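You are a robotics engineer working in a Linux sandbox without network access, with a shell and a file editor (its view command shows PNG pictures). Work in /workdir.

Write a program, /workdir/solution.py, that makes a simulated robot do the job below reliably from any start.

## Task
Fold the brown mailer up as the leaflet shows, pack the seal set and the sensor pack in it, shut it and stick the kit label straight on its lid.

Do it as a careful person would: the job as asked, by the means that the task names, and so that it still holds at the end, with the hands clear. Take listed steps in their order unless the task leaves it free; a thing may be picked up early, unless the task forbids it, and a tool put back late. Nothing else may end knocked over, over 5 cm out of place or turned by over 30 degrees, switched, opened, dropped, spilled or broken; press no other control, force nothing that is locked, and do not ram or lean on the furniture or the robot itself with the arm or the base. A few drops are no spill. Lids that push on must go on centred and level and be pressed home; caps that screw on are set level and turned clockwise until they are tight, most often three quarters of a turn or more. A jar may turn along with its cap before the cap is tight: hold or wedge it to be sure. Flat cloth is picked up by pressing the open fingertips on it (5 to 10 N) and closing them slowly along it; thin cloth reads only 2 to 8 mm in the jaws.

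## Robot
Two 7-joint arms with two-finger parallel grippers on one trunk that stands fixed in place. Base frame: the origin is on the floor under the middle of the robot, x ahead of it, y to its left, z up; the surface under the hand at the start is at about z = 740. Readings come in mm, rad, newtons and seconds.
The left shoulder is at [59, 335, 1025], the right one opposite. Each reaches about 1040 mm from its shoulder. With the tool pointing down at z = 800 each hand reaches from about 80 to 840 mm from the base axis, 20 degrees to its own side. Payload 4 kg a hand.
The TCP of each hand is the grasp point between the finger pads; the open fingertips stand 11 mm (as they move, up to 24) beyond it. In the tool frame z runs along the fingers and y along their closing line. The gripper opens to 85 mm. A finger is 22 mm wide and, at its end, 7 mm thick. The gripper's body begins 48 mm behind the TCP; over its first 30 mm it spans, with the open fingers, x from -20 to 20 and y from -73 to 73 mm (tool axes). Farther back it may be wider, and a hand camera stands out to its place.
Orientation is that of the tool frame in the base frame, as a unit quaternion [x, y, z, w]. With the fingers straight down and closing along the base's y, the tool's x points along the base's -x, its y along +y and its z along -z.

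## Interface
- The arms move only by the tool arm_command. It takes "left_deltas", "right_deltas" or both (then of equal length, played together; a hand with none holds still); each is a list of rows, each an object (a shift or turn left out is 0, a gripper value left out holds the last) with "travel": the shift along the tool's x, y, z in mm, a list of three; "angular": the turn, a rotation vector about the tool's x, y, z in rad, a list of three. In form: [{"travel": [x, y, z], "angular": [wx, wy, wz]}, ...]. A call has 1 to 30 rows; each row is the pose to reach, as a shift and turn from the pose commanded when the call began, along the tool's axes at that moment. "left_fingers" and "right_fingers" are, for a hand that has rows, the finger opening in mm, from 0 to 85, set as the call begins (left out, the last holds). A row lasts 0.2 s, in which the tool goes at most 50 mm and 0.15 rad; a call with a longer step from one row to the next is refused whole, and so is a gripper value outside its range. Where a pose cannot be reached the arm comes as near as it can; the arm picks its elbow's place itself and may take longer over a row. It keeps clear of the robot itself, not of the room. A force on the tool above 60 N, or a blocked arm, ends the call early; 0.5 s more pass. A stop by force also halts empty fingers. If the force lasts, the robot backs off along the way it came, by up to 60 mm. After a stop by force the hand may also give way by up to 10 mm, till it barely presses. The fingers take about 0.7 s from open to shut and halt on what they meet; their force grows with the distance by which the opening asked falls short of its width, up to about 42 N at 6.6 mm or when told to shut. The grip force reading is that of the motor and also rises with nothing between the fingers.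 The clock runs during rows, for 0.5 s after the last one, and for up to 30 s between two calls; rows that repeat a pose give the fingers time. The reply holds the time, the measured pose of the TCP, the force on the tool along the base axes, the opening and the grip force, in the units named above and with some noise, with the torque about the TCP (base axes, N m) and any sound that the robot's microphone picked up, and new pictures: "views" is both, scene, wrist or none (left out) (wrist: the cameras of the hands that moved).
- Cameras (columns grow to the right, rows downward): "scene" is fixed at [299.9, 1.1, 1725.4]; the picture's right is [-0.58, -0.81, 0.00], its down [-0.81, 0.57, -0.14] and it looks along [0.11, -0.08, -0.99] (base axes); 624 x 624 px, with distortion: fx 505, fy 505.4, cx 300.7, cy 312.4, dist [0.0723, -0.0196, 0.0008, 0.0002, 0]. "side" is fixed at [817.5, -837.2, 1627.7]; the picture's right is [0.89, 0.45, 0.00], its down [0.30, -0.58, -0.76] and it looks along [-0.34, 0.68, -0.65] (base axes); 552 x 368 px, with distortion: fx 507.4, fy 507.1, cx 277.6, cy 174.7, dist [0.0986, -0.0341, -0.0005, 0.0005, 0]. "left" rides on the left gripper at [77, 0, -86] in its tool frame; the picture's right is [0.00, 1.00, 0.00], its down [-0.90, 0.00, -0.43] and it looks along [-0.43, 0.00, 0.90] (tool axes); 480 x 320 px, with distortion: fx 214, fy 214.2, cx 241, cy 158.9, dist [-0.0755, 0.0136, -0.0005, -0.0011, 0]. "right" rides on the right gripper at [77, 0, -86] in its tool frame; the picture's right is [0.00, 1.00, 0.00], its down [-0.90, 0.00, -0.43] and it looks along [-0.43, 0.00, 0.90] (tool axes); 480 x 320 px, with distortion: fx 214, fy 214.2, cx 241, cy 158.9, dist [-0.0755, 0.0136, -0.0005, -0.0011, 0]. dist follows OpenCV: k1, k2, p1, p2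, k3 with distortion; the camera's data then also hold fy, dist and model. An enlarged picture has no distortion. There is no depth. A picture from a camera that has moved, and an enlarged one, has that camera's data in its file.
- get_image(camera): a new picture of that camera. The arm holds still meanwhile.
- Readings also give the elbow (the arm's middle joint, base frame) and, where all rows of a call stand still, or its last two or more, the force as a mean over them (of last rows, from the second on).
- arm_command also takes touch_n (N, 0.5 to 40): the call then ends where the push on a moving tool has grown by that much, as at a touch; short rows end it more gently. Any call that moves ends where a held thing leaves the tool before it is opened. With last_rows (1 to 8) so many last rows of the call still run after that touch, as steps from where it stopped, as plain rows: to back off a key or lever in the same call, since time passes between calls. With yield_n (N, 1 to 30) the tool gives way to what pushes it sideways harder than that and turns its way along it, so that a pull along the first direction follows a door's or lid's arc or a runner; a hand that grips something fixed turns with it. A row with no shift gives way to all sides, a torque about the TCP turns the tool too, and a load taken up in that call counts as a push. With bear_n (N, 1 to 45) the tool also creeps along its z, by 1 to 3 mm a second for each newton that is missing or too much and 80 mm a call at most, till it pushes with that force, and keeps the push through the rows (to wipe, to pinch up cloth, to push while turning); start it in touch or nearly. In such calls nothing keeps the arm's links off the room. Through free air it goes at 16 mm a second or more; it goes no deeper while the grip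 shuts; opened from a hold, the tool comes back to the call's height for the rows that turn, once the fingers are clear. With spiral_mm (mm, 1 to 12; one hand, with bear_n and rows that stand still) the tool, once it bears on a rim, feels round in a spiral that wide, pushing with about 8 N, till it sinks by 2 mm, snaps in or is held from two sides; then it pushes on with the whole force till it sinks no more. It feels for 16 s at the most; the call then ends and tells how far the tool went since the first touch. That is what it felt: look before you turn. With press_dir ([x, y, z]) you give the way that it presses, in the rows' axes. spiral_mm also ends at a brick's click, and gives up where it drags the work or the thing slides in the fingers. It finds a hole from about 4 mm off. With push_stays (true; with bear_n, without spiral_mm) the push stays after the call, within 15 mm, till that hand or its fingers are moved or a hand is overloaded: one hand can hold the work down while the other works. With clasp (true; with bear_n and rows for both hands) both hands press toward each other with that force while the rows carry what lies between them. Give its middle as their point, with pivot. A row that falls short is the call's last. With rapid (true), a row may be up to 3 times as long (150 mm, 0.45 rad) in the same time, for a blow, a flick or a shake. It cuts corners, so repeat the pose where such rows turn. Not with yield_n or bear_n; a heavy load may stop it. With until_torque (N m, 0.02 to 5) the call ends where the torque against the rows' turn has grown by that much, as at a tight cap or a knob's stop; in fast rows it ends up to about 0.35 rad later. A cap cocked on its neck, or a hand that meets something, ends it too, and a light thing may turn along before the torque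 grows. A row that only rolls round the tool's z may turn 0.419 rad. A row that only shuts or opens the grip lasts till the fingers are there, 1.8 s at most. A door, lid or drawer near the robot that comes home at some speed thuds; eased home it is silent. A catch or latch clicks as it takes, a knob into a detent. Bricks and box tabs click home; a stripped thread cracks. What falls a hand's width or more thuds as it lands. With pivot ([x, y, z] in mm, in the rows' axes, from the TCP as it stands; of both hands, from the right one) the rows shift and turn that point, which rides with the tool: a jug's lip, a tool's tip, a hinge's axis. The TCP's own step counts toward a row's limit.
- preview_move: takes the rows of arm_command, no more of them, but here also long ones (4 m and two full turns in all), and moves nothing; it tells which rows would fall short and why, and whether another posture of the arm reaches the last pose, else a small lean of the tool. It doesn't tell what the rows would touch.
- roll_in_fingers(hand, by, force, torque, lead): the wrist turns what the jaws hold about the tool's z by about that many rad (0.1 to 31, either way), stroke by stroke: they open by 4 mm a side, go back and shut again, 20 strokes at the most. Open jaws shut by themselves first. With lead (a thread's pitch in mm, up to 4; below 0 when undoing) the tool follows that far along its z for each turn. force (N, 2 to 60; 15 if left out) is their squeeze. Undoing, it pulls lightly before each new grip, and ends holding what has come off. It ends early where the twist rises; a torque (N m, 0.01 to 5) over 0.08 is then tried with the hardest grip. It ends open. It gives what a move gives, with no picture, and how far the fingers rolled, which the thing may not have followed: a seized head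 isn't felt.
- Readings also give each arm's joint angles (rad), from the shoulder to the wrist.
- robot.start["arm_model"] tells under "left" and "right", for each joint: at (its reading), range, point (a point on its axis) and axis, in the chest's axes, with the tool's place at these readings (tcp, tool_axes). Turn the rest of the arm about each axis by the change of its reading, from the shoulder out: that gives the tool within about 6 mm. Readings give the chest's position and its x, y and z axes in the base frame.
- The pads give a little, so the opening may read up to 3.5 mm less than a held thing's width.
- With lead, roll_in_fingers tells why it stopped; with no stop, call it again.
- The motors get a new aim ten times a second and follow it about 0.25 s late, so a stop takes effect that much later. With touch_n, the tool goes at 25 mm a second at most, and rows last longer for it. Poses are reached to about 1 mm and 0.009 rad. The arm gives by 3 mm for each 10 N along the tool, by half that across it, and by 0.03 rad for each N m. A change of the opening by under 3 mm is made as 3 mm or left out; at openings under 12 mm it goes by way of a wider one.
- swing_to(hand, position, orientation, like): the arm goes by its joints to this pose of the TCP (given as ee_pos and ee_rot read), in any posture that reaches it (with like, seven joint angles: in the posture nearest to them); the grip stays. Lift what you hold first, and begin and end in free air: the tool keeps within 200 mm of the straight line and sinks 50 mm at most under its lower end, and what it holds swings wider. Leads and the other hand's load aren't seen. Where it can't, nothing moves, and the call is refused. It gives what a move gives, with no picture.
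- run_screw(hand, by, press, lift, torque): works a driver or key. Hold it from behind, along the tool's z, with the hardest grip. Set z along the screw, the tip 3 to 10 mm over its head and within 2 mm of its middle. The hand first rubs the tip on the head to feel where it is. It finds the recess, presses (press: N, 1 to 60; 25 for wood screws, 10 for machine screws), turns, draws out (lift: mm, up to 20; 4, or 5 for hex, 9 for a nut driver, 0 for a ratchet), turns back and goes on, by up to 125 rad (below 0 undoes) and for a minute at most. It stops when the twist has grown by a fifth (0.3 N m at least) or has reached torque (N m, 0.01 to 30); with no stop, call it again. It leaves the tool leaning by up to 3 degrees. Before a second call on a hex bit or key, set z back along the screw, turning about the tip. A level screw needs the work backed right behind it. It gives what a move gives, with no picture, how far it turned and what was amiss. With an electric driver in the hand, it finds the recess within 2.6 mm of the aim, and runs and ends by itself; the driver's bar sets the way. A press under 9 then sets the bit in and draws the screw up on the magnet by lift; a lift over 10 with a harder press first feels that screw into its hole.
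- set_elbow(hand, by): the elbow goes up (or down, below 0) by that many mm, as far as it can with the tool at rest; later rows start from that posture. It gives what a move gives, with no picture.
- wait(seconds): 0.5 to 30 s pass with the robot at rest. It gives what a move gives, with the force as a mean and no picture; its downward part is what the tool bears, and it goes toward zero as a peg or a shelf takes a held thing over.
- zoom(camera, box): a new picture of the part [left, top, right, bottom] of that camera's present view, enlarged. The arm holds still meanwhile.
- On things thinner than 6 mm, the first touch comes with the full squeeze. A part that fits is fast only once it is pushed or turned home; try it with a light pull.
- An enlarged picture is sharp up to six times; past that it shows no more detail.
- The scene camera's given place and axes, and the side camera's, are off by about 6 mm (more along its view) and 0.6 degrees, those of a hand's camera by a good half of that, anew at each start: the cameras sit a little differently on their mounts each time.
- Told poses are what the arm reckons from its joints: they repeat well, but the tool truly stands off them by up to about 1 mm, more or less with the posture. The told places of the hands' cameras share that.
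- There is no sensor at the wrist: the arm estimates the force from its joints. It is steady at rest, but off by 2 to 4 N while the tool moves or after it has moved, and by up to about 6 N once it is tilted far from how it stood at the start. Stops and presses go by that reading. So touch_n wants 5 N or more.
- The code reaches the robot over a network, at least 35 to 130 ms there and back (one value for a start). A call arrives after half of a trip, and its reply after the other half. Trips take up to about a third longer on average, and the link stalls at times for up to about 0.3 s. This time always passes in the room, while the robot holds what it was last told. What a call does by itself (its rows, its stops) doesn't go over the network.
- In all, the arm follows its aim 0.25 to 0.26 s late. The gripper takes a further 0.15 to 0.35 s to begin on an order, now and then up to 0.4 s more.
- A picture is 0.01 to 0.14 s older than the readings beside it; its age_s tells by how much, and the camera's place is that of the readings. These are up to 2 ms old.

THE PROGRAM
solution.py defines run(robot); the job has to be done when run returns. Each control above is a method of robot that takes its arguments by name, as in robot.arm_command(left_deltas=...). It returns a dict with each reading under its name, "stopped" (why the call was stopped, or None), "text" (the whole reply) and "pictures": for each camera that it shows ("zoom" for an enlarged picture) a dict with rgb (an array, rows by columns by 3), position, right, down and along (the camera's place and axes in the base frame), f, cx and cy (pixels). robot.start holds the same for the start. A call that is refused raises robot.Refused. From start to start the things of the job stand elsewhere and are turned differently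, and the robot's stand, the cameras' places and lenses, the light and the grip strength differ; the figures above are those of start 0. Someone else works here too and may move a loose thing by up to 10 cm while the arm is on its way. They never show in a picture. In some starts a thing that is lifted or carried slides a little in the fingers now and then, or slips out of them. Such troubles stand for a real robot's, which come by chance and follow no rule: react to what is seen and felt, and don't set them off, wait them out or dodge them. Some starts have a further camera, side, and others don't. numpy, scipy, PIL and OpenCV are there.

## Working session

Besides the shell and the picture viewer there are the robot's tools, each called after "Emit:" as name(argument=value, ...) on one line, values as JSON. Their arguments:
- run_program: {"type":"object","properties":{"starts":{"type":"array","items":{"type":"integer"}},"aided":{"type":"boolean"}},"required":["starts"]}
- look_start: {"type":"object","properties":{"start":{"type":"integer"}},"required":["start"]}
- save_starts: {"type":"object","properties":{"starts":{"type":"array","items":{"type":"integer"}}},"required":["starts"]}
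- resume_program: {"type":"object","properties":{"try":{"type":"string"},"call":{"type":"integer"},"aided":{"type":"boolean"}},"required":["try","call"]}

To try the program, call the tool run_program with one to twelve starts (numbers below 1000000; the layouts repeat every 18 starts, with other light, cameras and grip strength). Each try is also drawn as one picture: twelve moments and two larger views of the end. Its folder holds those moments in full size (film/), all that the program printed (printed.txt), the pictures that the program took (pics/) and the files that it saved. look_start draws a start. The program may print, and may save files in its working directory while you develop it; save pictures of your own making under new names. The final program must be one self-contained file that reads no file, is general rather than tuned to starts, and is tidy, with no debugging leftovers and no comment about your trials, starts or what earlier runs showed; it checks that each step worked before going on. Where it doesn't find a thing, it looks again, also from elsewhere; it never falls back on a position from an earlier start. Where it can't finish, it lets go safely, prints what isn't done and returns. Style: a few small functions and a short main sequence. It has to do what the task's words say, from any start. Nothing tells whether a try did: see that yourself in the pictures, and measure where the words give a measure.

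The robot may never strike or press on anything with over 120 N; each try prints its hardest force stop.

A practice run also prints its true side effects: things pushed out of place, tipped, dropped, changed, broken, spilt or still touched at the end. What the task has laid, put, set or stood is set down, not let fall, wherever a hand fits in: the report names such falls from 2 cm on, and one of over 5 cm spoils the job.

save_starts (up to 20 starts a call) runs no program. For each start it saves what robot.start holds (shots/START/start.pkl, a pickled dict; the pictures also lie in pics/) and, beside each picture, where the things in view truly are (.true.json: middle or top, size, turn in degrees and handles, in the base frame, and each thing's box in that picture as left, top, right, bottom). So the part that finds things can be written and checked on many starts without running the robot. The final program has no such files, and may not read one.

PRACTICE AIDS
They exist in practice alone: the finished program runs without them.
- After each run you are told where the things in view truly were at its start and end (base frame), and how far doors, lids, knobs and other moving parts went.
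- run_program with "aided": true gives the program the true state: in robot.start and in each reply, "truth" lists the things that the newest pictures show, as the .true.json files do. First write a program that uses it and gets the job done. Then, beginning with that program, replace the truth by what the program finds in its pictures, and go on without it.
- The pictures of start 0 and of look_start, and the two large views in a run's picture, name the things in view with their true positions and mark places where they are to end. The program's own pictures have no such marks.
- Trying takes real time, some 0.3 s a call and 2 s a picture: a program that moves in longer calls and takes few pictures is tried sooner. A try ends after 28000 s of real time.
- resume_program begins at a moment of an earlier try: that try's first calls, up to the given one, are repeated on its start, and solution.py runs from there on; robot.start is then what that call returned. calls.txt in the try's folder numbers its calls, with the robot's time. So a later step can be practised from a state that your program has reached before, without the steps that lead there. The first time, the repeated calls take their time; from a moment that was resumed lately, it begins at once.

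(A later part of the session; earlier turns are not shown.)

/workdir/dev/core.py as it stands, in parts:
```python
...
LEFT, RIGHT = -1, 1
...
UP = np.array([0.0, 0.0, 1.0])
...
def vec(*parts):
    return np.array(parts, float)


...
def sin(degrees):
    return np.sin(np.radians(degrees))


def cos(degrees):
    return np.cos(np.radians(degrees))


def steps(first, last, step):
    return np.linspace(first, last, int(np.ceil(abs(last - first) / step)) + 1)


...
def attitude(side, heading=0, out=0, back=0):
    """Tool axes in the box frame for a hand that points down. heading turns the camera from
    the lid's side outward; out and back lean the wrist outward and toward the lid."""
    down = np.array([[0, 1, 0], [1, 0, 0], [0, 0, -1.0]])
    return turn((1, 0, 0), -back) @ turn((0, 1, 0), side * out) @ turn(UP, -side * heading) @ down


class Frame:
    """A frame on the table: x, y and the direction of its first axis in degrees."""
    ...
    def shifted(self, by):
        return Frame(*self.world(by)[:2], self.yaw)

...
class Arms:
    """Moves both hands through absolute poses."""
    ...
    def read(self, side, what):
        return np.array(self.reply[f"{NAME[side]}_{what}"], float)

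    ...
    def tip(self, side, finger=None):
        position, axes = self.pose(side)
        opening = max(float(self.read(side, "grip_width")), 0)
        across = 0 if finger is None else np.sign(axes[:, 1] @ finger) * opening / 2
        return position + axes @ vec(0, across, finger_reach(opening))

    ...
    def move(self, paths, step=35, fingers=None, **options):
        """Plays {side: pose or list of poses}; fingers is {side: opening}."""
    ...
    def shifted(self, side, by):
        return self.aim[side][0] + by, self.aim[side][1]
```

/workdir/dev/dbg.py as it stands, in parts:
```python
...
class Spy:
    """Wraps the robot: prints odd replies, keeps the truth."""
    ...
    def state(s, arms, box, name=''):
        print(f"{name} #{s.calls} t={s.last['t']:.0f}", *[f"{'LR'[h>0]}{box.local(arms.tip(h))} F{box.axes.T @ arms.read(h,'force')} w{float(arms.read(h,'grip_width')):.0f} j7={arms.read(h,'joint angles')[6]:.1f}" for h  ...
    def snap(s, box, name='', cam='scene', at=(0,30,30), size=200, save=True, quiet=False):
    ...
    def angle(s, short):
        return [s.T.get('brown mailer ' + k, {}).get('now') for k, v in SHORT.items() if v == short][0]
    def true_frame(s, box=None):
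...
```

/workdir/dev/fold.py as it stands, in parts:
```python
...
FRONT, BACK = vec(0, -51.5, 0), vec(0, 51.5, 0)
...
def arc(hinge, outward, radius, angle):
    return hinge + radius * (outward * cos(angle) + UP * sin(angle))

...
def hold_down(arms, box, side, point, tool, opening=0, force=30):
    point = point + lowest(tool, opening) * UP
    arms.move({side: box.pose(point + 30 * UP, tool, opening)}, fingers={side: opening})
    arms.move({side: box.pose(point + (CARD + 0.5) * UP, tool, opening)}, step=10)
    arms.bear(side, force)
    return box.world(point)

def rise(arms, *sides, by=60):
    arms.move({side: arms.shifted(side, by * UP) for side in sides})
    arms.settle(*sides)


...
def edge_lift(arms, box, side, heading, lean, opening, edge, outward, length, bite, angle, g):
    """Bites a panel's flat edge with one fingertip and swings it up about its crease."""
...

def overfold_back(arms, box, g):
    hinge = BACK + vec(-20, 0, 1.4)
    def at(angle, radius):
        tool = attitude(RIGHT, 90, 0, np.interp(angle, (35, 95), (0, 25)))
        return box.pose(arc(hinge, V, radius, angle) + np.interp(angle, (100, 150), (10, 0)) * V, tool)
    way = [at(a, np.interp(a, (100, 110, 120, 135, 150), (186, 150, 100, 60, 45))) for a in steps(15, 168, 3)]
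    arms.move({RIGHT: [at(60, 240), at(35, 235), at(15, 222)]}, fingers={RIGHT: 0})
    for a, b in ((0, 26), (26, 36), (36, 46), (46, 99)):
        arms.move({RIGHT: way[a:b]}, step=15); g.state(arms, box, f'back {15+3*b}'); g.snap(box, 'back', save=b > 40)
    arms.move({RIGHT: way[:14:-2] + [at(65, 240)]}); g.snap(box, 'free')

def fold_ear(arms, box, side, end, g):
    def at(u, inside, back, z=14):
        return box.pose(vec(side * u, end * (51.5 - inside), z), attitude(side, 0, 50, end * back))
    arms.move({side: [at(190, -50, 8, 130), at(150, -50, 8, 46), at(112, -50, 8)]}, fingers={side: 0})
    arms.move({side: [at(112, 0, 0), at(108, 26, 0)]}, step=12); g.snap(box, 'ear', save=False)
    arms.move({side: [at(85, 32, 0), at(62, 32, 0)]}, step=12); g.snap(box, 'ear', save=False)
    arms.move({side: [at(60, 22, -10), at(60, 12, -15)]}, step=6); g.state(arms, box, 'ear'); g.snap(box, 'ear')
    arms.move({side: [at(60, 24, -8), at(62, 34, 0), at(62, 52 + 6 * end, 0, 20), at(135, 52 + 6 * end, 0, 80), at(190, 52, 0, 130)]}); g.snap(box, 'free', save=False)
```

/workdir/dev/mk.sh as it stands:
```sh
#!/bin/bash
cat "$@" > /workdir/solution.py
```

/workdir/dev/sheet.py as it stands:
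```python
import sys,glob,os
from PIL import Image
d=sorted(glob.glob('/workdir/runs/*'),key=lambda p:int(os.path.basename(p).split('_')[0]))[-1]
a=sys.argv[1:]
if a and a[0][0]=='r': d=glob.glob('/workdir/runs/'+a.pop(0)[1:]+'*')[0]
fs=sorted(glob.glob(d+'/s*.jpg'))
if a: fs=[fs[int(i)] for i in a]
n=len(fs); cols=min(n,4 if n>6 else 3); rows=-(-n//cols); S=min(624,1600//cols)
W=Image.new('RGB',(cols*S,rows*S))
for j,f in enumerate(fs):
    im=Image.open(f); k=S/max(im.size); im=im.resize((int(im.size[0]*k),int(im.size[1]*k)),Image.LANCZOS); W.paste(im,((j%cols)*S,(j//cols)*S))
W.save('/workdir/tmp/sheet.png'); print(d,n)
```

Emit:
resume_program(try="016_start15", call=49, aided=true)

```text
start 15: the program ran to its end; ended at 147 s after 37 calls; force stops 0; side effects: sk box left inner is still touched; picture: runs/017_start15/film.png
truly, at the start (base frame, mm): brown mailer middle [472.0, -23.0, 741.0], turned -107.0 degrees; seal set middle [433.0, 320.0, 748.0], turned -65.0 degrees; brown mailer inside top [476.0, -24.0, 743.0], turned -107.0 degrees; sensor pack middle [667.0, 178.0, 748.0], turned 58.0 degrees; kit label middle [580.0, -322.0, 815.0], turned -102.0 degrees; brown mailer right back ear middle [517.0, -148.0, 741.0], turned to 0.0 degrees (shut 90.0, open 0.0); brown mailer right lid wing middle [597.0, -161.0, 741.0], turned to 0.0 degrees (shut 90.0, open 0.0); brown mailer right outer wall middle [439.0, -135.0, 741.0], turned to -0.0 degrees (shut 90.0, open 0.0); brown mailer right wall top middle [430.0, -165.0, 741.0], turned to -0.0 degrees (shut 90.0, open 0.0); brown mailer right inner wall middle [421.0, -195.0, 741.0], turned to -0.0 degrees (shut 90.0, open 0.0); brown mailer back wall middle [549.0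, -45.0, 741.0], turned to -0.0 degrees (shut 90.0, open 0.0); brown mailer lid middle [624.0, -68.0, 741.0], turned to -0.0 degrees (shut 90.0, open 0.0); brown mailer right front ear middle [367.0, -103.0, 741.0], turned to -0.0 degrees (shut 90.0, open 0.0); label dispenser middle [663.0, -340.0, 797.0], turned -102.0 degrees; brown mailer tuck flap middle [696.0, -89.0, 741.0], turned to -0.0 degrees (shut 90.0, open 0.0); brown mailer front wall middle [396.0, 0.0, 741.0], turned to 0.0 degrees (shut 90.0, open 0.0)
truly, at the end (base frame, mm): brown mailer middle [408.0, 14.0, 742.0], turned -95.0 degrees; seal set middle [433.0, 320.0, 748.0], turned -65.0 degrees; brown mailer inside top [412.0, 14.0, 743.0], turned -95.0 degrees; sensor pack middle [667.0, 178.0, 748.0], turned 58.0 degrees; kit label middle [580.0, -322.0, 815.0], turned -102.0 degrees; brown mailer left inner wall middle [424.0, 193.0, 741.0], turned to 1.0 degrees (shut 90.0, open 0.0); brown mailer left wall top middle [421.0, 162.0, 741.0], turned to -0.9 degrees (shut 90.0, open 0.0); brown mailer left outer wall middle [418.0, 130.0, 742.0], turned to -0.0 degrees (shut 90.0, open 0.0); brown mailer left back ear middle [482.0, 115.0, 765.0], turned to -8.4 degrees (shut 90.0, open 0.0); brown mailer left front ear middle [348.0, 123.0, 766.0], turned to -34.8 degrees (shut 90.0, open 0.0); brown mailer left lid wing middle [498.0, 104.0, 844.0], turned to 0.0 degrees (shut 90.0, open 0.0); brown mailer right lid wing middle [481.0, -91.0, 844.0], turned to 0.3 degrees (shut 90.0, open 0.0); brown mailer right inner wall middle [392.0, -165.0, 742.0], turned to -0.0 degrees (shut 90.0, open 0.0); brown mailer right wall top middle [395.0, -134.0, 742.0], turned to -0.1 degrees (shut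 90.0, open 0.0); brown mailer right back ear middle [442.0, -76.0, 775.0], turned to 85.8 degrees (shut 90.0, open 0.0); brown mailer right outer wall middle [398.0, -103.0, 742.0], turned to 0.0 degrees (shut 90.0, open 0.0)
truly, parts that move: brown mailer right back ear turns from 90 (shut) to 0 (open) degrees: 0 at the start, -20 to 170.1 on the way, 85.8 at the end; brown mailer right lid wing turns from 90 (shut) to 0 (open) degrees: 0 at the start, 0 to 0.3 on the way, 0.3 at the end; brown mailer right outer wall turns from 90 (shut) to 0 (open) degrees: -0 at the start, -0.5 to 0.5 on the way, 0 at the end; brown mailer right wall top turns from 90 (shut) to 0 (open) degrees: -0 at the start, -0.1 to -0 on the way, -0.1 at the end; brown mailer right inner wall turns from 90 (shut) to 0 (open) degrees: -0 at the start, -0 to -0 on the way, -0 at the end; brown mailer back wall turns from 90 (shut) to 0 (open) degrees: -0 at the start, -1.4 to 146.5 on the way, 67 at the end; brown mailer lid turns from 90 (shut) to 0 (open) degrees: -0 at the start, -0.2 to 29.8 on the way, 13.9 at the end; brown mailer right front ear turns from 90 (shut) to 0 (open) degrees: -0 at the start, -49 to -0 on the way, -34.8 at the end
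back 93 #4 t=106 L[-165.    -0.3    5.2] F[-1.6 -3.8 30.2] w79 j7=-0.8 R[-19.9  61.4 187.3] F[ 1.8  3.6 -0.9] w0 j7=-2.1
  [-1 back] base[ 0.1 -3.7  2. ] dyaw-1 tilt0 F=80 B=67 lid=30 tuck=2 lfe=-35
back 123 #6 t=109 L[-165.    -0.3    5.2] F[-1.6 -4.1 30.7] w79 j7=-0.8 R[-20.2   7.5  88. ] F[1.6 2.8 0.7] w0 j7=-2.0
  [-1 back] base[ 0.1 -3.7  2. ] dyaw-1 tilt0 F=80 B=106 lid=26 lfe=-35
back 153 #8 t=112 L[-165.    -0.2    5.2] F[-1.6 -3.9 30.3] w79 j7=-0.8 R[-21.8  14.8  31.3] F[ 2.7  5.  13.8] w0 j7=-2.0
  [0 back] base[ 0.1 -3.7  1. ] dyaw-1 tilt0 F=80 B=140 lid=17 lfe=-35 lbe=-6 rbe=-6
back 312 #10 t=113 L[-165.    -0.3    5.2] F[-1.6 -3.8 30.1] w79 j7=-0.8 R[-21.8  12.1  26.8] F[ 4.   6.3 27.1] w0 j7=-2.0
  [1 back] base[ 0.1 -3.7  1. ] dyaw-1 tilt0 F=79 B=146 lid=11 lfe=-35 lbe=-20 rbe=-20
  [2 free] base[ 0.1 -3.7  2. ] dyaw-1 tilt0 F=79 B=81 lid=14 lfe=-35 lbe=-8
# 14
  [2 ear] base[ 0.1 -0.3  2. ] dyaw0 tilt0 lfe=-35 rfe=-35 lbe=-8 rbe=63
  [2 ear] base[0.  0.7 2. ] dyaw0 tilt0 B=79 lfe=-35 rfe=-35 lbe=-8 rbe=139
ear #21 t=132 L[-165.     0.1    5.2] F[-1.5 -3.7 30.4] w79 j7=-0.8 R[60.9 40.4 13.1] F[0.  0.  0.3] w0 j7=1.0
  [3 ear] base[0.  0.7 2. ] dyaw0 tilt0 B=67 lfe=-35 rfe=-35 lbe=-8 rbe=170
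  [3 free] base[0.  0.7 2. ] dyaw0 tilt0 lfe=-35 lbe=-8 rbe=86
   !#26 right hand out of reach, approached as far as the arm can: row 3 (row 3: joint 4 at its end (1 is at the shoulder); short by 25.0 mm and 0.035 rad)
  [3 ear] base[0. 0. 2.] dyaw0 tilt0 F=79 lfe=-35 rfe=-35 lbe=-8 rbe=86
  [3 ear] base[0. 0. 2.] dyaw0 tilt0 F=79 lfe=-35 rfe=-35 lbe=-8 rbe=86
ear #31 t=144 L[-165.2   -0.8    5. ] F[-1.5 -4.1 30.5] w79 j7=-0.8 R[ 59.9 -39.9  14.8] F[-0.7  3.6  0. ] w0 j7=0.7
  [4 ear] base[0. 0. 2.] dyaw0 tilt0 F=79 lfe=-35 rfe=-35 lbe=-8 rbe=86
  [4 free] base[0. 0. 2.] dyaw0 tilt0 lfe=-35 lbe=-8 rbe=86
  [5 end] base[0. 0. 2.] dyaw0 tilt0 lfe=-35 lbe=-8 rbe=86
  [6 end] base[0. 0. 2.] dyaw0 tilt0 lfe=-35 lbe=-8 rbe=86
```

```bash
cd /workdir; python3 dev/sheet.py
```

```text
/workdir/runs/017_start15 7
```

View /workdir/tmp/sheet.png

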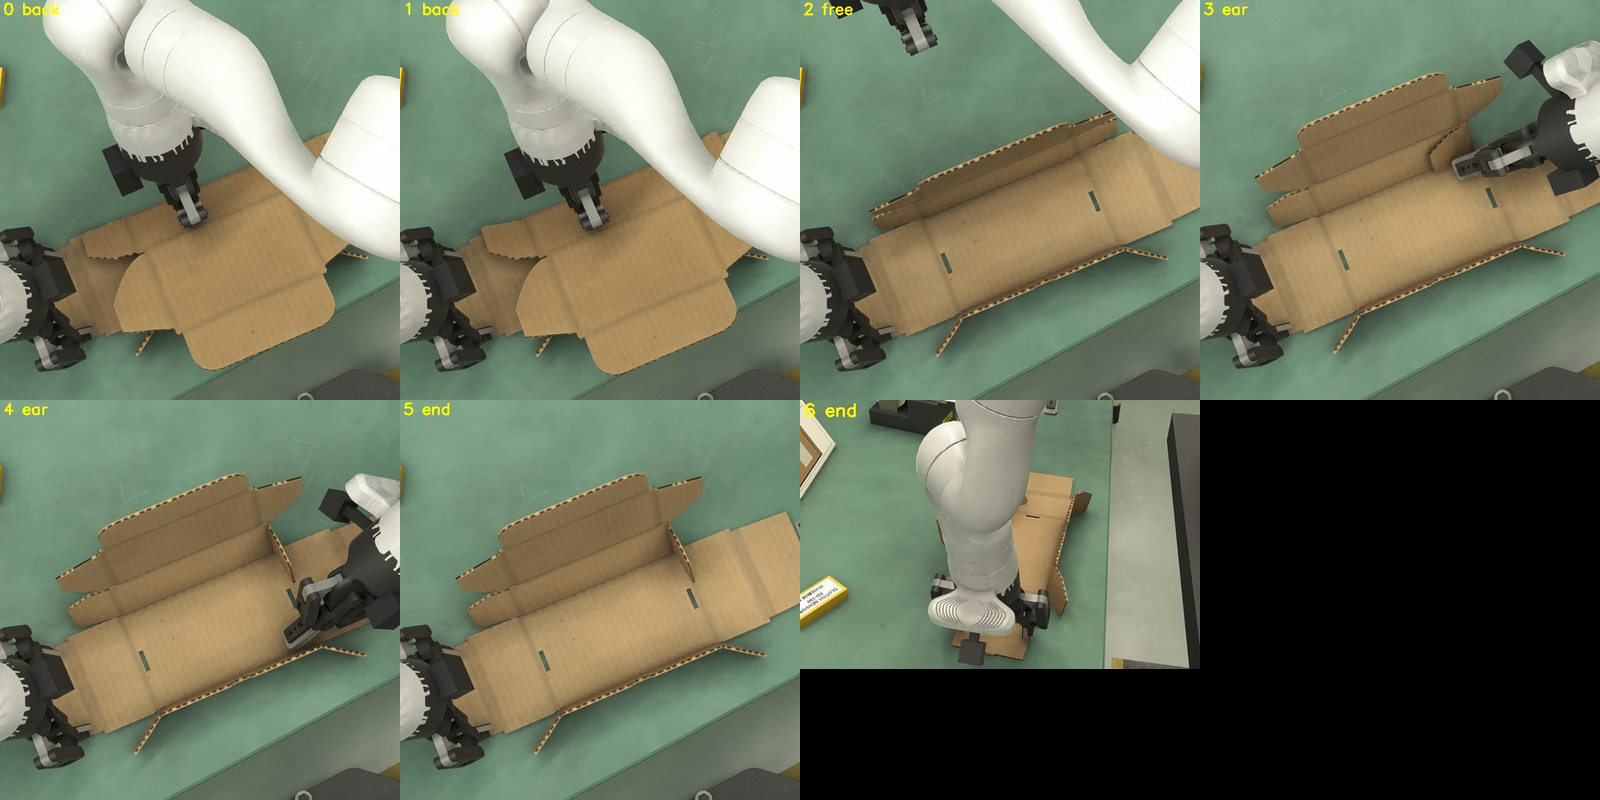

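```bash
cd /workdir/dev; python3 - <<'E'
s=open('fold.py').read()
s=s[:s.index('def overfold_back(')]+'''def overfold_back(arms, box, g):
    hinge = BACK + vec(-20, 0, 1.4)
    def at(angle, radius):
        tool = attitude(RIGHT, 90, 0, np.interp(angle, (35, 95), (0, 25)))
        return box.pose(arc(hinge, V, radius, angle) + np.interp(angle, (100, 150), (10, 0)) * V, tool)
    way = [at(a, np.interp(a, (95, 105, 115, 130), (186, 150, 100, 58))) for a in steps(15, 174, 3)]
    arms.move({RIGHT: [at(60, 240), at(35, 235), at(15, 222)]}, fingers={RIGHT: 0})
    for a, b in ((0, 46), (46, 51), (51, 99)):
        arms.move({RIGHT: way[a:b]}, step=15); g.state(arms, box, f'back {15+3*b}'); g.snap(box, 'back', save=b > 60)
    arms.move({RIGHT: way[:14:-2] + [at(65, 240)]}); g.snap(box, 'free')

def fold_ear(arms, box, side, end, g):
    def at(u, inside, z=14):
        out, back = (50, np.interp(inside, (-50, 0), (8, 0))) if end > 0 else (np.interp(u, (62, 112), (50, 35)), np.interp(inside, (-20, 30), (15, 0)))
        return vec(side * u, end * (51.5 - inside), z), out, back
    def pose(point, out, back):
        return box.pose(point, attitude(side, 0, out, back))
    go = lambda *p: pose(*at(*p))
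    press = lambda inside, lean: pose(at(60, inside)[0], 50, -end * lean)
    arms.move({side: [go(180, -46, 120), go(145, -46, 46), go(112, -46)]}, fingers={side: 0})
    arms.move({side: [go(112, 0), go(108, 26), go(85, 32), go(62, 32), press(22, 10), press(13, 15)]}, step=10); g.state(arms, box, 'ear'); g.snap(box, 'ear', save=False)
    arms.move({side: [press(24, 8), go(62, 34), go(62, 52 + 6 * end, 20), go(135, 52 + 6 * end, 80), go(180, 52, 120)]}); g.snap(box, 'free', save=False)
'''
open('fold.py','w').write(s)
E
cat > m2.py <<'E'
def run(robot):
    g = Spy(robot); arms = Arms(g); box = g.true_frame(Frame(410, 14, -94))
    overfold_back(arms, box.shifted(-3 * V), g); box = g.true_frame(box); print('#', g.calls)
    arms.move({RIGHT: [box.pose(vec(190, 110, 220), attitude(RIGHT, 45, 25))]})
    fold_ear(arms, box, RIGHT, 1, g); box = g.true_frame(box)
    fold_ear(arms, box, RIGHT, -1, g); g.snap(box, 'end')
    hold = attitude(RIGHT, 90, 12)
    arms.move({RIGHT: box.pose(vec(172, -5, 110), hold, 75)}, fingers={RIGHT: 75})
    hold_down(arms, box, RIGHT, vec(172, 0, 0), hold, 75); rise(arms, LEFT, by=100); box = g.true_frame(box); print('#', g.calls)
    fold_ear(arms, box, LEFT, -1, g); box = g.true_frame(box)
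    fold_ear(arms, box, LEFT, 1, g); g.snap(box, 'end'); print('#', g.calls)
    t = attitude(LEFT, 0, 20, 20)
    arms.move({LEFT: [box.pose(vec(-170, 130, 120), t), box.pose(vec(-60, 130, 45), t), box.pose(vec(-60, 100, 45), t)]})
    arms.move({LEFT: box.pose(vec(-60, 63, 45), t)}, step=8); g.snap(box, 'push', save=False)
    arms.move({LEFT: box.pose(vec(-60, 100, 45), t)}, step=8); g.snap(box, 'free')
E
./mk.sh core.py dbg.py fold.py m2.py
```

```text
(no output)
```

Emit:
resume_program(try="016_start15", call=49, aided=true)

```text
start 15: the program ran to its end; ended at 176 s after 49 calls; force stops 0; side effects: sk box right inner is still touched; picture: runs/018_start15/film.png
truly, at the start (base frame, mm): brown mailer middle [472.0, -23.0, 741.0], turned -107.0 degrees; seal set middle [433.0, 320.0, 748.0], turned -65.0 degrees; brown mailer inside top [476.0, -24.0, 743.0], turned -107.0 degrees; sensor pack middle [667.0, 178.0, 748.0], turned 58.0 degrees; kit label middle [580.0, -322.0, 815.0], turned -102.0 degrees; brown mailer right back ear middle [517.0, -148.0, 741.0], turned to 0.0 degrees (shut 90.0, open 0.0); brown mailer right lid wing middle [597.0, -161.0, 741.0], turned to 0.0 degrees (shut 90.0, open 0.0); brown mailer right outer wall middle [439.0, -135.0, 741.0], turned to -0.0 degrees (shut 90.0, open 0.0); brown mailer right wall top middle [430.0, -165.0, 741.0], turned to -0.0 degrees (shut 90.0, open 0.0); brown mailer right inner wall middle [421.0, -195.0, 741.0], turned to -0.0 degrees (shut 90.0, open 0.0); brown mailer back wall middle [549.0, -45.0, 741.0], turned to -0.0 degrees (shut 90.0, open 0.0); brown mailer lid middle [624.0, -68.0, 741.0], turned to -0.0 degrees (shut 90.0, open 0.0); brown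 mailer right front ear middle [367.0, -103.0, 741.0], turned to -0.0 degrees (shut 90.0, open 0.0); label dispenser middle [663.0, -340.0, 797.0], turned -102.0 degrees; brown mailer tuck flap middle [696.0, -89.0, 741.0], turned to -0.0 degrees (shut 90.0, open 0.0); brown mailer front wall middle [396.0, 0.0, 741.0], turned to 0.0 degrees (shut 90.0, open 0.0)
truly, at the end (base frame, mm): brown mailer middle [410.0, 14.0, 742.0], turned -95.0 degrees; seal set middle [433.0, 320.0, 748.0], turned -65.0 degrees; brown mailer inside top [414.0, 13.0, 743.0], turned -95.0 degrees; sensor pack middle [667.0, 178.0, 748.0], turned 58.0 degrees; kit label middle [580.0, -322.0, 815.0], turned -102.0 degrees; brown mailer right inner wall middle [394.0, -165.0, 741.0], turned to 0.7 degrees (shut 90.0, open 0.0); brown mailer right wall top middle [397.0, -135.0, 741.0], turned to -0.7 degrees (shut 90.0, open 0.0); brown mailer right outer wall middle [400.0, -103.0, 742.0], turned to -0.0 degrees (shut 90.0, open 0.0); brown mailer left lid wing middle [468.0, 106.0, 848.0], turned to 0.0 degrees (shut 90.0, open 0.0); brown mailer left back ear middle [449.0, 97.0, 770.0], turned to 85.8 degrees (shut 90.0, open 0.0); brown mailer back wall middle [463.0, 9.0, 770.0], turned to 86.7 degrees (shut 90.0, open 0.0); brown mailer right back ear middle [433.0, -76.0, 770.0], turned to 85.1 degrees (shut 90.0, open 0.0); brown mailer lid middle [459.0, 9.0, 848.0], turned to 10.2 degrees (shut 90.0, open 0.0); brown mailer right front ear middle [359.0, -68.0, 776.0], turned to 88.0 degrees (shut 90.0, open 0.0); brown mailer right lid wing middle [450.0, -88.0, 848.0], turned to 0.1 degrees (shut 90.0, open 0.0); brown mailer left outer wall middle [421.0, 130.0, 742.0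], turned to 0.0 degrees (shut 90.0, open 0.0)
truly, parts that move: brown mailer right back ear turns from 90 (shut) to 0 (open) degrees: 0 at the start, -35.3 to 167.3 on the way, 85.1 at the end; brown mailer right lid wing turns from 90 (shut) to 0 (open) degrees: 0 at the start, 0 to 0.3 on the way, 0.1 at the end; brown mailer right outer wall turns from 90 (shut) to 0 (open) degrees: -0 at the start, -0 to 0.4 on the way, -0 at the end; brown mailer right wall top turns from 90 (shut) to 0 (open) degrees: -0 at the start, -0.7 to -0 on the way, -0.7 at the end; brown mailer right inner wall turns from 90 (shut) to 0 (open) degrees: -0 at the start, -0 to 0.7 on the way, 0.7 at the end; brown mailer back wall turns from 90 (shut) to 0 (open) degrees: -0 at the start, -0 to 152.6 on the way, 86.7 at the end; brown mailer lid turns from 90 (shut) to 0 (open) degrees: -0 at the start, -0 to 39.5 on the way, 10.2 at the end; brown mailer right front ear turns from 90 (shut) to 0 (open) degrees: -0 at the start, -34.7 to 172 on the way, 88 at the end
back 153 #5 t=112 L[-165.     2.7    5.2] F[-1.8 -4.4 29.9] w79 j7=-0.8 R[-20.    8.3  36.6] F[ 3.1 11.2 12.8] w0 j7=-2.0
  [-1 back] base[ 0.1 -0.7  1. ] dyaw-1 tilt0 F=80 B=142 lid=19 lfe=-35 lbe=-8
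back 168 #7 t=113 L[-165.     2.7    5.2] F[-1.9 -4.2 29.6] w79 j7=-0.8 R[-20.1   4.9  31.8] F[ 5.3 11.7 27.8] w0 j7=-2.0
  [-1 back] base[ 0.1 -0.7  1. ] dyaw-1 tilt0 F=79 B=148 lid=9 lfe=-35 lbe=-23 rbe=-23
back 312 #9 t=114 L[-165.     2.7    5.2] F[-1.9 -4.2 29.5] w79 j7=-0.8 R[-20.3   2.5  27.8] F[ 6.7  9.3 36.9] w0 j7=-1.9
  [0 back] base[ 0.1 -0.7  1. ] dyaw-1 tilt0 F=79 B=153 lfe=-35 lbe=-35 rbe=-35
  [1 free] base[ 0.1 -0.7  2. ] dyaw-1 tilt0 F=79 B=86 lid=10 lfe=-35 lbe=-20
# 13
ear #16 t=129 L[-165.3   -0.     5.1] F[-1.6 -4.  30. ] w79 j7=-0.8 R[60.8 38.4 13.4] F[-1.   0.5  1.1] w0 j7=1.0
  [1 ear] base[-0.  1.  2.] dyaw0 tilt0 B=72 lfe=-35 rfe=-35 lbe=-20 rbe=167
  [1 free] base[-0.  1.  2.] dyaw0 tilt0 lfe=-35 lbe=-20 rbe=85
ear #22 t=138 L[-165.3   -0.6    5. ] F[-1.1 -4.3 29.9] w79 j7=-0.8 R[ 60.7 -37.4  13.9] F[-3.8  4.2  1.2] w0 j7=0.5
  [1 ear] base[-0.1  1.   3. ] dyaw0 tilt0 F=76 lfe=-35 rfe=172 lbe=-20 rbe=85
  [1 free] base[-0.1  1.   2. ] dyaw0 tilt0 lfe=-35 rfe=88 lbe=-20 rbe=85
  [2 end] base[-0.1  1.   2. ] dyaw0 tilt0 lfe=-35 rfe=88 lbe=-20 rbe=85
   !#31 stopped in row 3 (left hand): the held thing left the tool; the commanded pose is now the measured one
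# 32
ear #34 t=158 L[-60.2 -37.9  14.1] F[-0.1  0.6 -0.1] w0 j7=0.7 R[172.5  -0.1   4.2] F[ 1.  -1.7 30.4] w79 j7=-1.3
  [2 ear] base[-0.2  2.3  2. ] dyaw-0 tilt0 F=67 lfe=172 rfe=88 lbe=-20 rbe=85
  [2 free] base[-0.2  2.3  2. ] dyaw-0 tilt0 lfe=87 rfe=88 rbe=85
ear #40 t=167 L[-59.7  37.7  13.9] F[-0.5 -4.3 -0.8] w0 j7=1.2 R[172.6  -0.8   4.4] F[ 0.6 -1.4 30.2] w79 j7=-1.3
  [2 ear] base[ 0.1 -0.7  2. ] dyaw0 tilt0 B=71 lfe=87 rfe=88 lbe=168 rbe=85
  [2 free] base[ 0.1 -0.7  2. ] dyaw0 tilt0 lfe=79 rfe=88 lbe=86 rbe=85
  [3 end] base[ 0.1 -0.7  2. ] dyaw0 tilt0 lfe=79 rfe=88 lbe=86 rbe=85
# 44
  [3 push] base[ 0.1 -0.7  2. ] dyaw0 tilt0 B=89 lid=10 lfe=79 rfe=88 lbe=86 rbe=85
  [4 free] base[ 0.1 -0.7  2. ] dyaw0 tilt0 B=87 lid=10 rfe=88 lbe=86 rbe=85
```

```bash
cd /workdir; python3 dev/sheet.py r018 0 3 4
```

```text
/workdir/runs/018_start15 3
```

View /workdir/tmp/sheet.png

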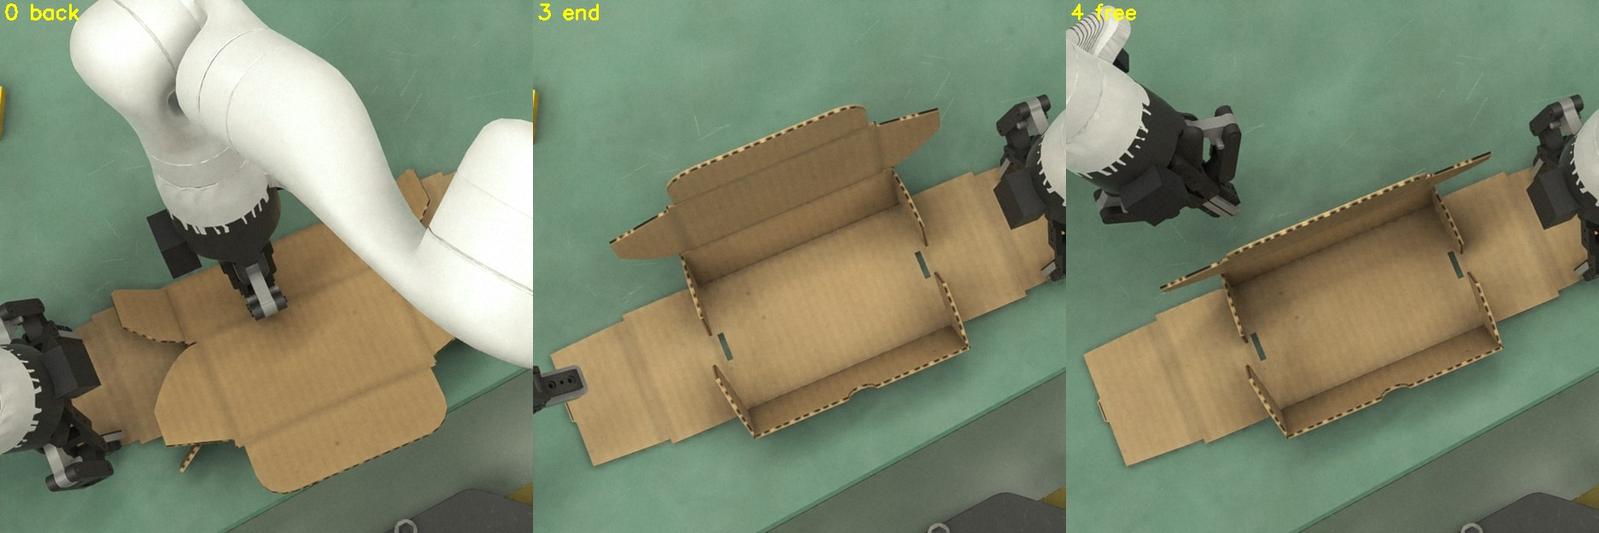

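```bash
cd /workdir/dev; cat >> fold.py <<'E'

def roll_side(arms, box, side, g):
    out = side * U
    hold = attitude(-side, 90, 25)
    arms.move({-side: [box.pose(vec(-side * 130, -15, 120), hold), box.pose(vec(-side * 25, -15, 90), hold)], side: box.pose(vec(side * 210, -26, 110), attitude(side, 0, 14))}, fingers={-side: 0})
    held = hold_down(arms, box, -side, vec(-side * 25, -15, 0), hold); g.state(arms, box, 'hold')
    now = lambda: box.shifted((arms.tip(-side) - held) @ box.axes)
    for k in range(3):
        edge_lift(arms, now(), side, 0, 14, 30, vec(side * 206.5, -26, 0), out, 118.5, 12, 70, g)
        if g.angle('lO' if side < 0 else 'rO') > 10: break
    frame = now(); hinge = vec(side * 88, -22, 1.4)
    def at(s, z, lean, opening, back=-15):
        return frame.pose(hinge + s * out + z * UP, attitude(side, 0, lean, back), opening, -out)
    path = [at(14 + 88 * cos(a), 92 * sin(a), 15, 55, np.interp(a, (20, 80), (0, -15))) for a in steps(15, 100, 6)]
    arms.move({side: [at(140, 90, 15, 55, 0), at(135, 24, 15, 55, 0)]}, fingers={side: 55})
    arms.move({side: path}, step=12); g.state(arms, frame, 'up'); g.snap(frame, 'up')
    arms.move({side: [at(-25, 86, 15, 55), at(-42, 64, 15, 55)]}, step=8); g.state(arms, frame, 'over'); g.snap(frame, 'over')
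    arms.move({side: [at(-46, 38, 0, 55)]}, step=8); g.state(arms, frame, 'down'); g.snap(frame, 'down')
    for w, z in ((36, 28), (22, 25), (12, 25), (8, 25)):
        arms.move({side: [at(min(1.5, w / 2 - 3.5) - w, z, 0, w)] * 5}, fingers={side: w}); g.state(arms, frame, f'w{w}'); g.snap(frame, f'w{w}', save=w in (22, 8))
    arms.move({side: [at(-18.5, 25, 0, 30)] * 4}, fingers={side: 30})
    rise(arms, side, by=90); g.snap(frame, 'free')
    return frame
E
cat > m3.py <<'E'
def run(robot):
    g = Spy(robot); arms = Arms(g); box = g.true_frame(Frame(410, 14, -94))
    arms.move({}, fingers={RIGHT: 85}); rise(arms, RIGHT, by=100)
    roll_side(arms, box, LEFT, g)
E
./mk.sh core.py dbg.py fold.py m3.py; sed -n '91,95p' ../runs/018_start15/calls.txt
```

```text
91 169.8 s arm_command
92 169.8 s zoom
93 169.9 s zoom
94 172.7 s arm_command
95 174.2 s arm_command
```

Emit:
resume_program(try="018_start15", call=93, aided=true)

```text
start 15: the program ran to its end; ended at 224 s after 38 calls; force stops 0; side effects: sk box is still touched; picture: runs/019_start15/film.png
truly, at the start (base frame, mm): brown mailer middle [472.0, -23.0, 741.0], turned -107.0 degrees; seal set middle [433.0, 320.0, 748.0], turned -65.0 degrees; brown mailer inside top [476.0, -24.0, 743.0], turned -107.0 degrees; sensor pack middle [667.0, 178.0, 748.0], turned 58.0 degrees; kit label middle [580.0, -322.0, 815.0], turned -102.0 degrees; brown mailer right back ear middle [517.0, -148.0, 741.0], turned to 0.0 degrees (shut 90.0, open 0.0); brown mailer right lid wing middle [597.0, -161.0, 741.0], turned to 0.0 degrees (shut 90.0, open 0.0); brown mailer right outer wall middle [439.0, -135.0, 741.0], turned to -0.0 degrees (shut 90.0, open 0.0); brown mailer right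 wall top middle [430.0, -165.0, 741.0], turned to -0.0 degrees (shut 90.0, open 0.0); brown mailer right inner wall middle [421.0, -195.0, 741.0], turned to -0.0 degrees (shut 90.0, open 0.0); brown mailer back wall middle [549.0, -45.0, 741.0], turned to -0.0 degrees (shut 90.0, open 0.0); brown mailer lid middle [624.0, -68.0, 741.0], turned to -0.0 degrees (shut 90.0, open 0.0); brown mailer right front ear middle [367.0, -103.0, 741.0], turned to -0.0 degrees (shut 90.0, open 0.0); label dispenser middle [663.0, -340.0, 797.0], turned -102.0 degrees; brown mailer tuck flap middle [696.0, -89.0, 741.0], turned to -0.0 degrees (shut 90.0, open 0.0); brown mailer front wall middle [396.0, 0.0, 741.0], turned to 0.0 degrees (shut 90.0, open 0.0)
truly, at the end (base frame, mm): brown mailer middle [412.0, 15.0, 741.0], turned -95.0 degrees; seal set middle [431.0, 279.0, 748.0], turned -64.0 degrees; brown mailer inside top [416.0, 14.0, 743.0], turned -95.0 degrees; sensor pack middle [667.0, 178.0, 748.0], turned 58.0 degrees; kit label middle [580.0, -322.0, 815.0], turned -102.0 degrees; brown mailer right front ear middle [360.0, -66.0, 776.0], turned to 88.0 degrees (shut 90.0, open 0.0); brown mailer front wall middle [347.0, 21.0, 766.0], turned to 62.6 degrees (shut 90.0, open 0.0); brown mailer left inner wall middle [421.0, 116.0, 815.0], turned to 49.3 degrees (shut 90.0, open 0.0); brown mailer right back ear middle [446.0, -76.0, 776.0], turned to 85.1 degrees (shut 90.0, open 0.0); brown mailer right outer wall middle [401.0, -102.0, 742.0], turned to 0.2 degrees (shut 90.0, open 0.0); brown mailer back wall middle [475.0, 9.0, 767.0], turned to 64.1 degrees (shut 90.0, open 0.0); brown mailer left wall top middle [423.0, 135.0, 792.0], turned to 29.8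 degrees (shut 90.0, open 0.0); brown mailer left front ear middle [376.0, 105.0, 776.0], turned to 87.4 degrees (shut 90.0, open 0.0); brown mailer right wall top middle [398.0, -133.0, 742.0], turned to -0.6 degrees (shut 90.0, open 0.0); brown mailer left outer wall middle [421.0, 119.0, 765.0], turned to 55.3 degrees (shut 90.0, open 0.0); brown mailer left lid wing middle [510.0, 104.0, 841.0], turned to 0.0 degrees (shut 90.0, open 0.0)
truly, parts that move: brown mailer right back ear turns from 90 (shut) to 0 (open) degrees: 0 at the start, -35.3 to 167.3 on the way, 85.1 at the end; brown mailer right lid wing turns from 90 (shut) to 0 (open) degrees: 0 at the start, 0 to 0.3 on the way, 0.1 at the end; brown mailer right outer wall turns from 90 (shut) to 0 (open) degrees: -0 at the start, -0 to 0.4 on the way, 0.2 at the end; brown mailer right wall top turns from 90 (shut) to 0 (open) degrees: -0 at the start, -0.7 to -0 on the way, -0.6 at the end; brown mailer right inner wall turns from 90 (shut) to 0 (open) degrees: -0 at the start, -0 to 0.7 on the way, 0.6 at the end; brown mailer back wall turns from 90 (shut) to 0 (open) degrees: -0 at the start, -0 to 152.6 on the way, 64.1 at the end; brown mailer lid turns from 90 (shut) to 0 (open) degrees: -0 at the start, -0 to 39.5 on the way, 10.2 at the end; brown mailer right front ear turns from 90 (shut) to 0 (open) degrees: -0 at the start, -34.7 to 172 on the way, 88 at the end
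1.9 29.5] w0 j7=-1.1
felt -1.2779738722595368
lift #11 t=193 L[-109.8  -25.6  107.6] F[ 0.2 -0.2 -0.3] w30 j7=-0.1 R[ 25.9 -14.5   7. ] F[ 6.  -1.8 29.7] w0 j7=-1.1
  [-1 lift] base[0.3 1.7 1. ] dyaw0 tilt0 F=64 B=71 lid=10 lfe=79 rfe=88 lbe=86 rbe=85
  [-1 free] base[0.3 1.7 1. ] dyaw0 tilt0 F=64 B=71 lid=10 lfe=79 rfe=88 lbe=86 rbe=85
edge #16 t=198 L[-189.5  -25.7    4.6] F[-18.5  -2.2   3. ] w32 j7=0.2 R[ 25.  -14.9   7. ] F[ 6.2 -1.6 29.5] w0 j7=-1.1
felt -1.4186382524859482
lift #17 t=202 L[-109.8  -26.3  107.5] F[-1.4 -0.8 -0.3] w30 j7=-0.1 R[ 25.  -14.8   7. ] F[ 5.8 -1.5 29.5] w0 j7=-1.1
  [-1 lift] base[-0.5  1.3  1. ] dyaw0 tilt0 F=64 B=71 lfe=79 rfe=88 rbe=85 lO=58 lT=15 lI=13
  [-1 free] base[-0.5  1.3  1. ] dyaw0 tilt0 F=64 B=72 lid=10 lfe=79 rfe=88 lbe=86 rbe=85
up #22 t=209 L[-113.   -20.4   85.5] F[-0.9 -1.3 -0.8] w55 j7=0.2 R[ 24.8 -14.9   7. ] F[ 4.9 -1.3 28.8] w0 j7=-1.1
  [0 up] base[-0.4  1.   1. ] dyaw0 tilt0 F=64 B=72 lfe=89 rfe=88 lbe=89 rbe=85 lO=89 lT=12 lI=10
over #24 t=212 L[-72.6 -20.1  59.6] F[-1.4 -0.1  1.7] w55 j7=0.2 R[ 24.8 -14.9   7. ] F[ 5.1 -1.4 29.3] w0 j7=-1.1
  [1 over] base[-0.4  1.   1. ] dyaw0 tilt0 F=64 B=70 lfe=114 rfe=88 lbe=126 rbe=85 lO=100 lT=56 lI=18
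down #26 t=213 L[-63.6 -20.6  46.4] F[ 6.9 -0.8 11.2] w58 j7=-0.2 R[ 24.7 -14.9   7. ] F[ 4.5 -1.3 28.6] w0 j7=-1.1
  [2 down] base[-0.4  1.   1. ] dyaw0 tilt0 F=64 B=68 lfe=116 rfe=88 lbe=131 rbe=85 lO=101 lT=55 lI=48
w36 #28 t=215 L[-60.6 -19.7  44.2] F[12.5 -2.2 21.8] w52 j7=-0.2 R[ 24.2 -14.7   6.8] F[ 3.6 -1.  28.3] w0 j7=-1.1
  [2 w36] base[-1.4  0.9  1. ] dyaw0 tilt0 F=63 B=66 lfe=117 rfe=88 lbe=125 rbe=85 lO=100 lT=17 lI=91
w22 #30 t=217 L[-82.4 -21.8  29.8] F[-6.2  1.1  8. ] w35 j7=-0.2 R[ 23.2 -14.8   6.7] F[ 2.5 -0.5 29.6] w0 j7=-1.1
  [3 w22] base[-2.5  1.8  1. ] dyaw0 tilt0 F=62 B=64 lfe=94 rfe=88 lbe=94 rbe=85 lO=92 lT=30 lI=77
w12 #32 t=219 L[-84.5 -21.9  29.7] F[-2.4  1.4  6. ] w35 j7=-0.2 R[ 23.2 -14.8   6.7] F[ 2.4 -0.7 29.7] w0 j7=-1.1
  [3 w12] base[-2.5  1.8  1. ] dyaw0 tilt0 F=63 B=64 lfe=89 rfe=88 lbe=89 rbe=85 lO=89 lT=38 lI=71
w8 #34 t=220 L[-85.1 -21.8  29.6] F[-1.5  1.3  6.1] w35 j7=-0.2 R[ 23.2 -14.8   6.7] F[ 2.3 -0.7 29.7] w0 j7=-1.1
  [4 w8] base[-2.5  1.8  1. ] dyaw0 tilt0 F=63 B=64 lfe=88 rfe=88 lbe=88 rbe=85 lO=88 lT=39 lI=71
   !#36 stopped in row 3 (left hand): the held thing left the tool; the commanded pose is now the measured one
  [5 free] base[-2.5  1.8  1. ] dyaw0 tilt0 F=63 B=64 lfe=87 rfe=88 rbe=85 lO=55 lT=30 lI=49
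```

```bash
cd /workdir; head -8 runs/019_start15/printed.txt | cut -c1-200; python3 dev/sheet.py
```

```text
   !#4 stopped in row 3 (right hand): the held thing left the tool; the commanded pose is now the measured one
hold #8 t=184 L[-210.   -25.7  110. ] F[-0.2 -1.1 -0.7] w0 j7=0.2 R[ 25.5 -15.5   7. ] F[ 4.7 -2.4 29.8] w0 j7=-1.1
edge #10 t=188 L[-189.4  -25.8    4.8] F[-18.   -1.7   1.7] w32 j7=0.2 R[ 25.9 -14.7   7. ] F[ 6.5 -1.9 29.5] w0 j7=-1.1
felt -1.2779738722595368
lift #11 t=193 L[-109.8  -25.6  107.6] F[ 0.2 -0.2 -0.3] w30 j7=-0.1 R[ 25.9 -14.5   7. ] F[ 6.  -1.8 29.7] w0 j7=-1.1
  [-1 lift] base[0.3 1.7 1. ] dyaw0 tilt0 F=64 B=71 lid=10 lfe=79 rfe=88 lbe=86 rbe=85
  [-1 free] base[0.3 1.7 1. ] dyaw0 tilt0 F=64 B=71 lid=10 lfe=79 rfe=88 lbe=86 rbe=85
edge #16 t=198 L[-189.5  -25.7    4.6] F[-18.5  -2.2   3. ] w32 j7=0.2 R[ 25.  -14.9   7. ] F[ 6.2 -1.6 29.5] w0 j7=-1.1
/workdir/runs/019_start15 6
```

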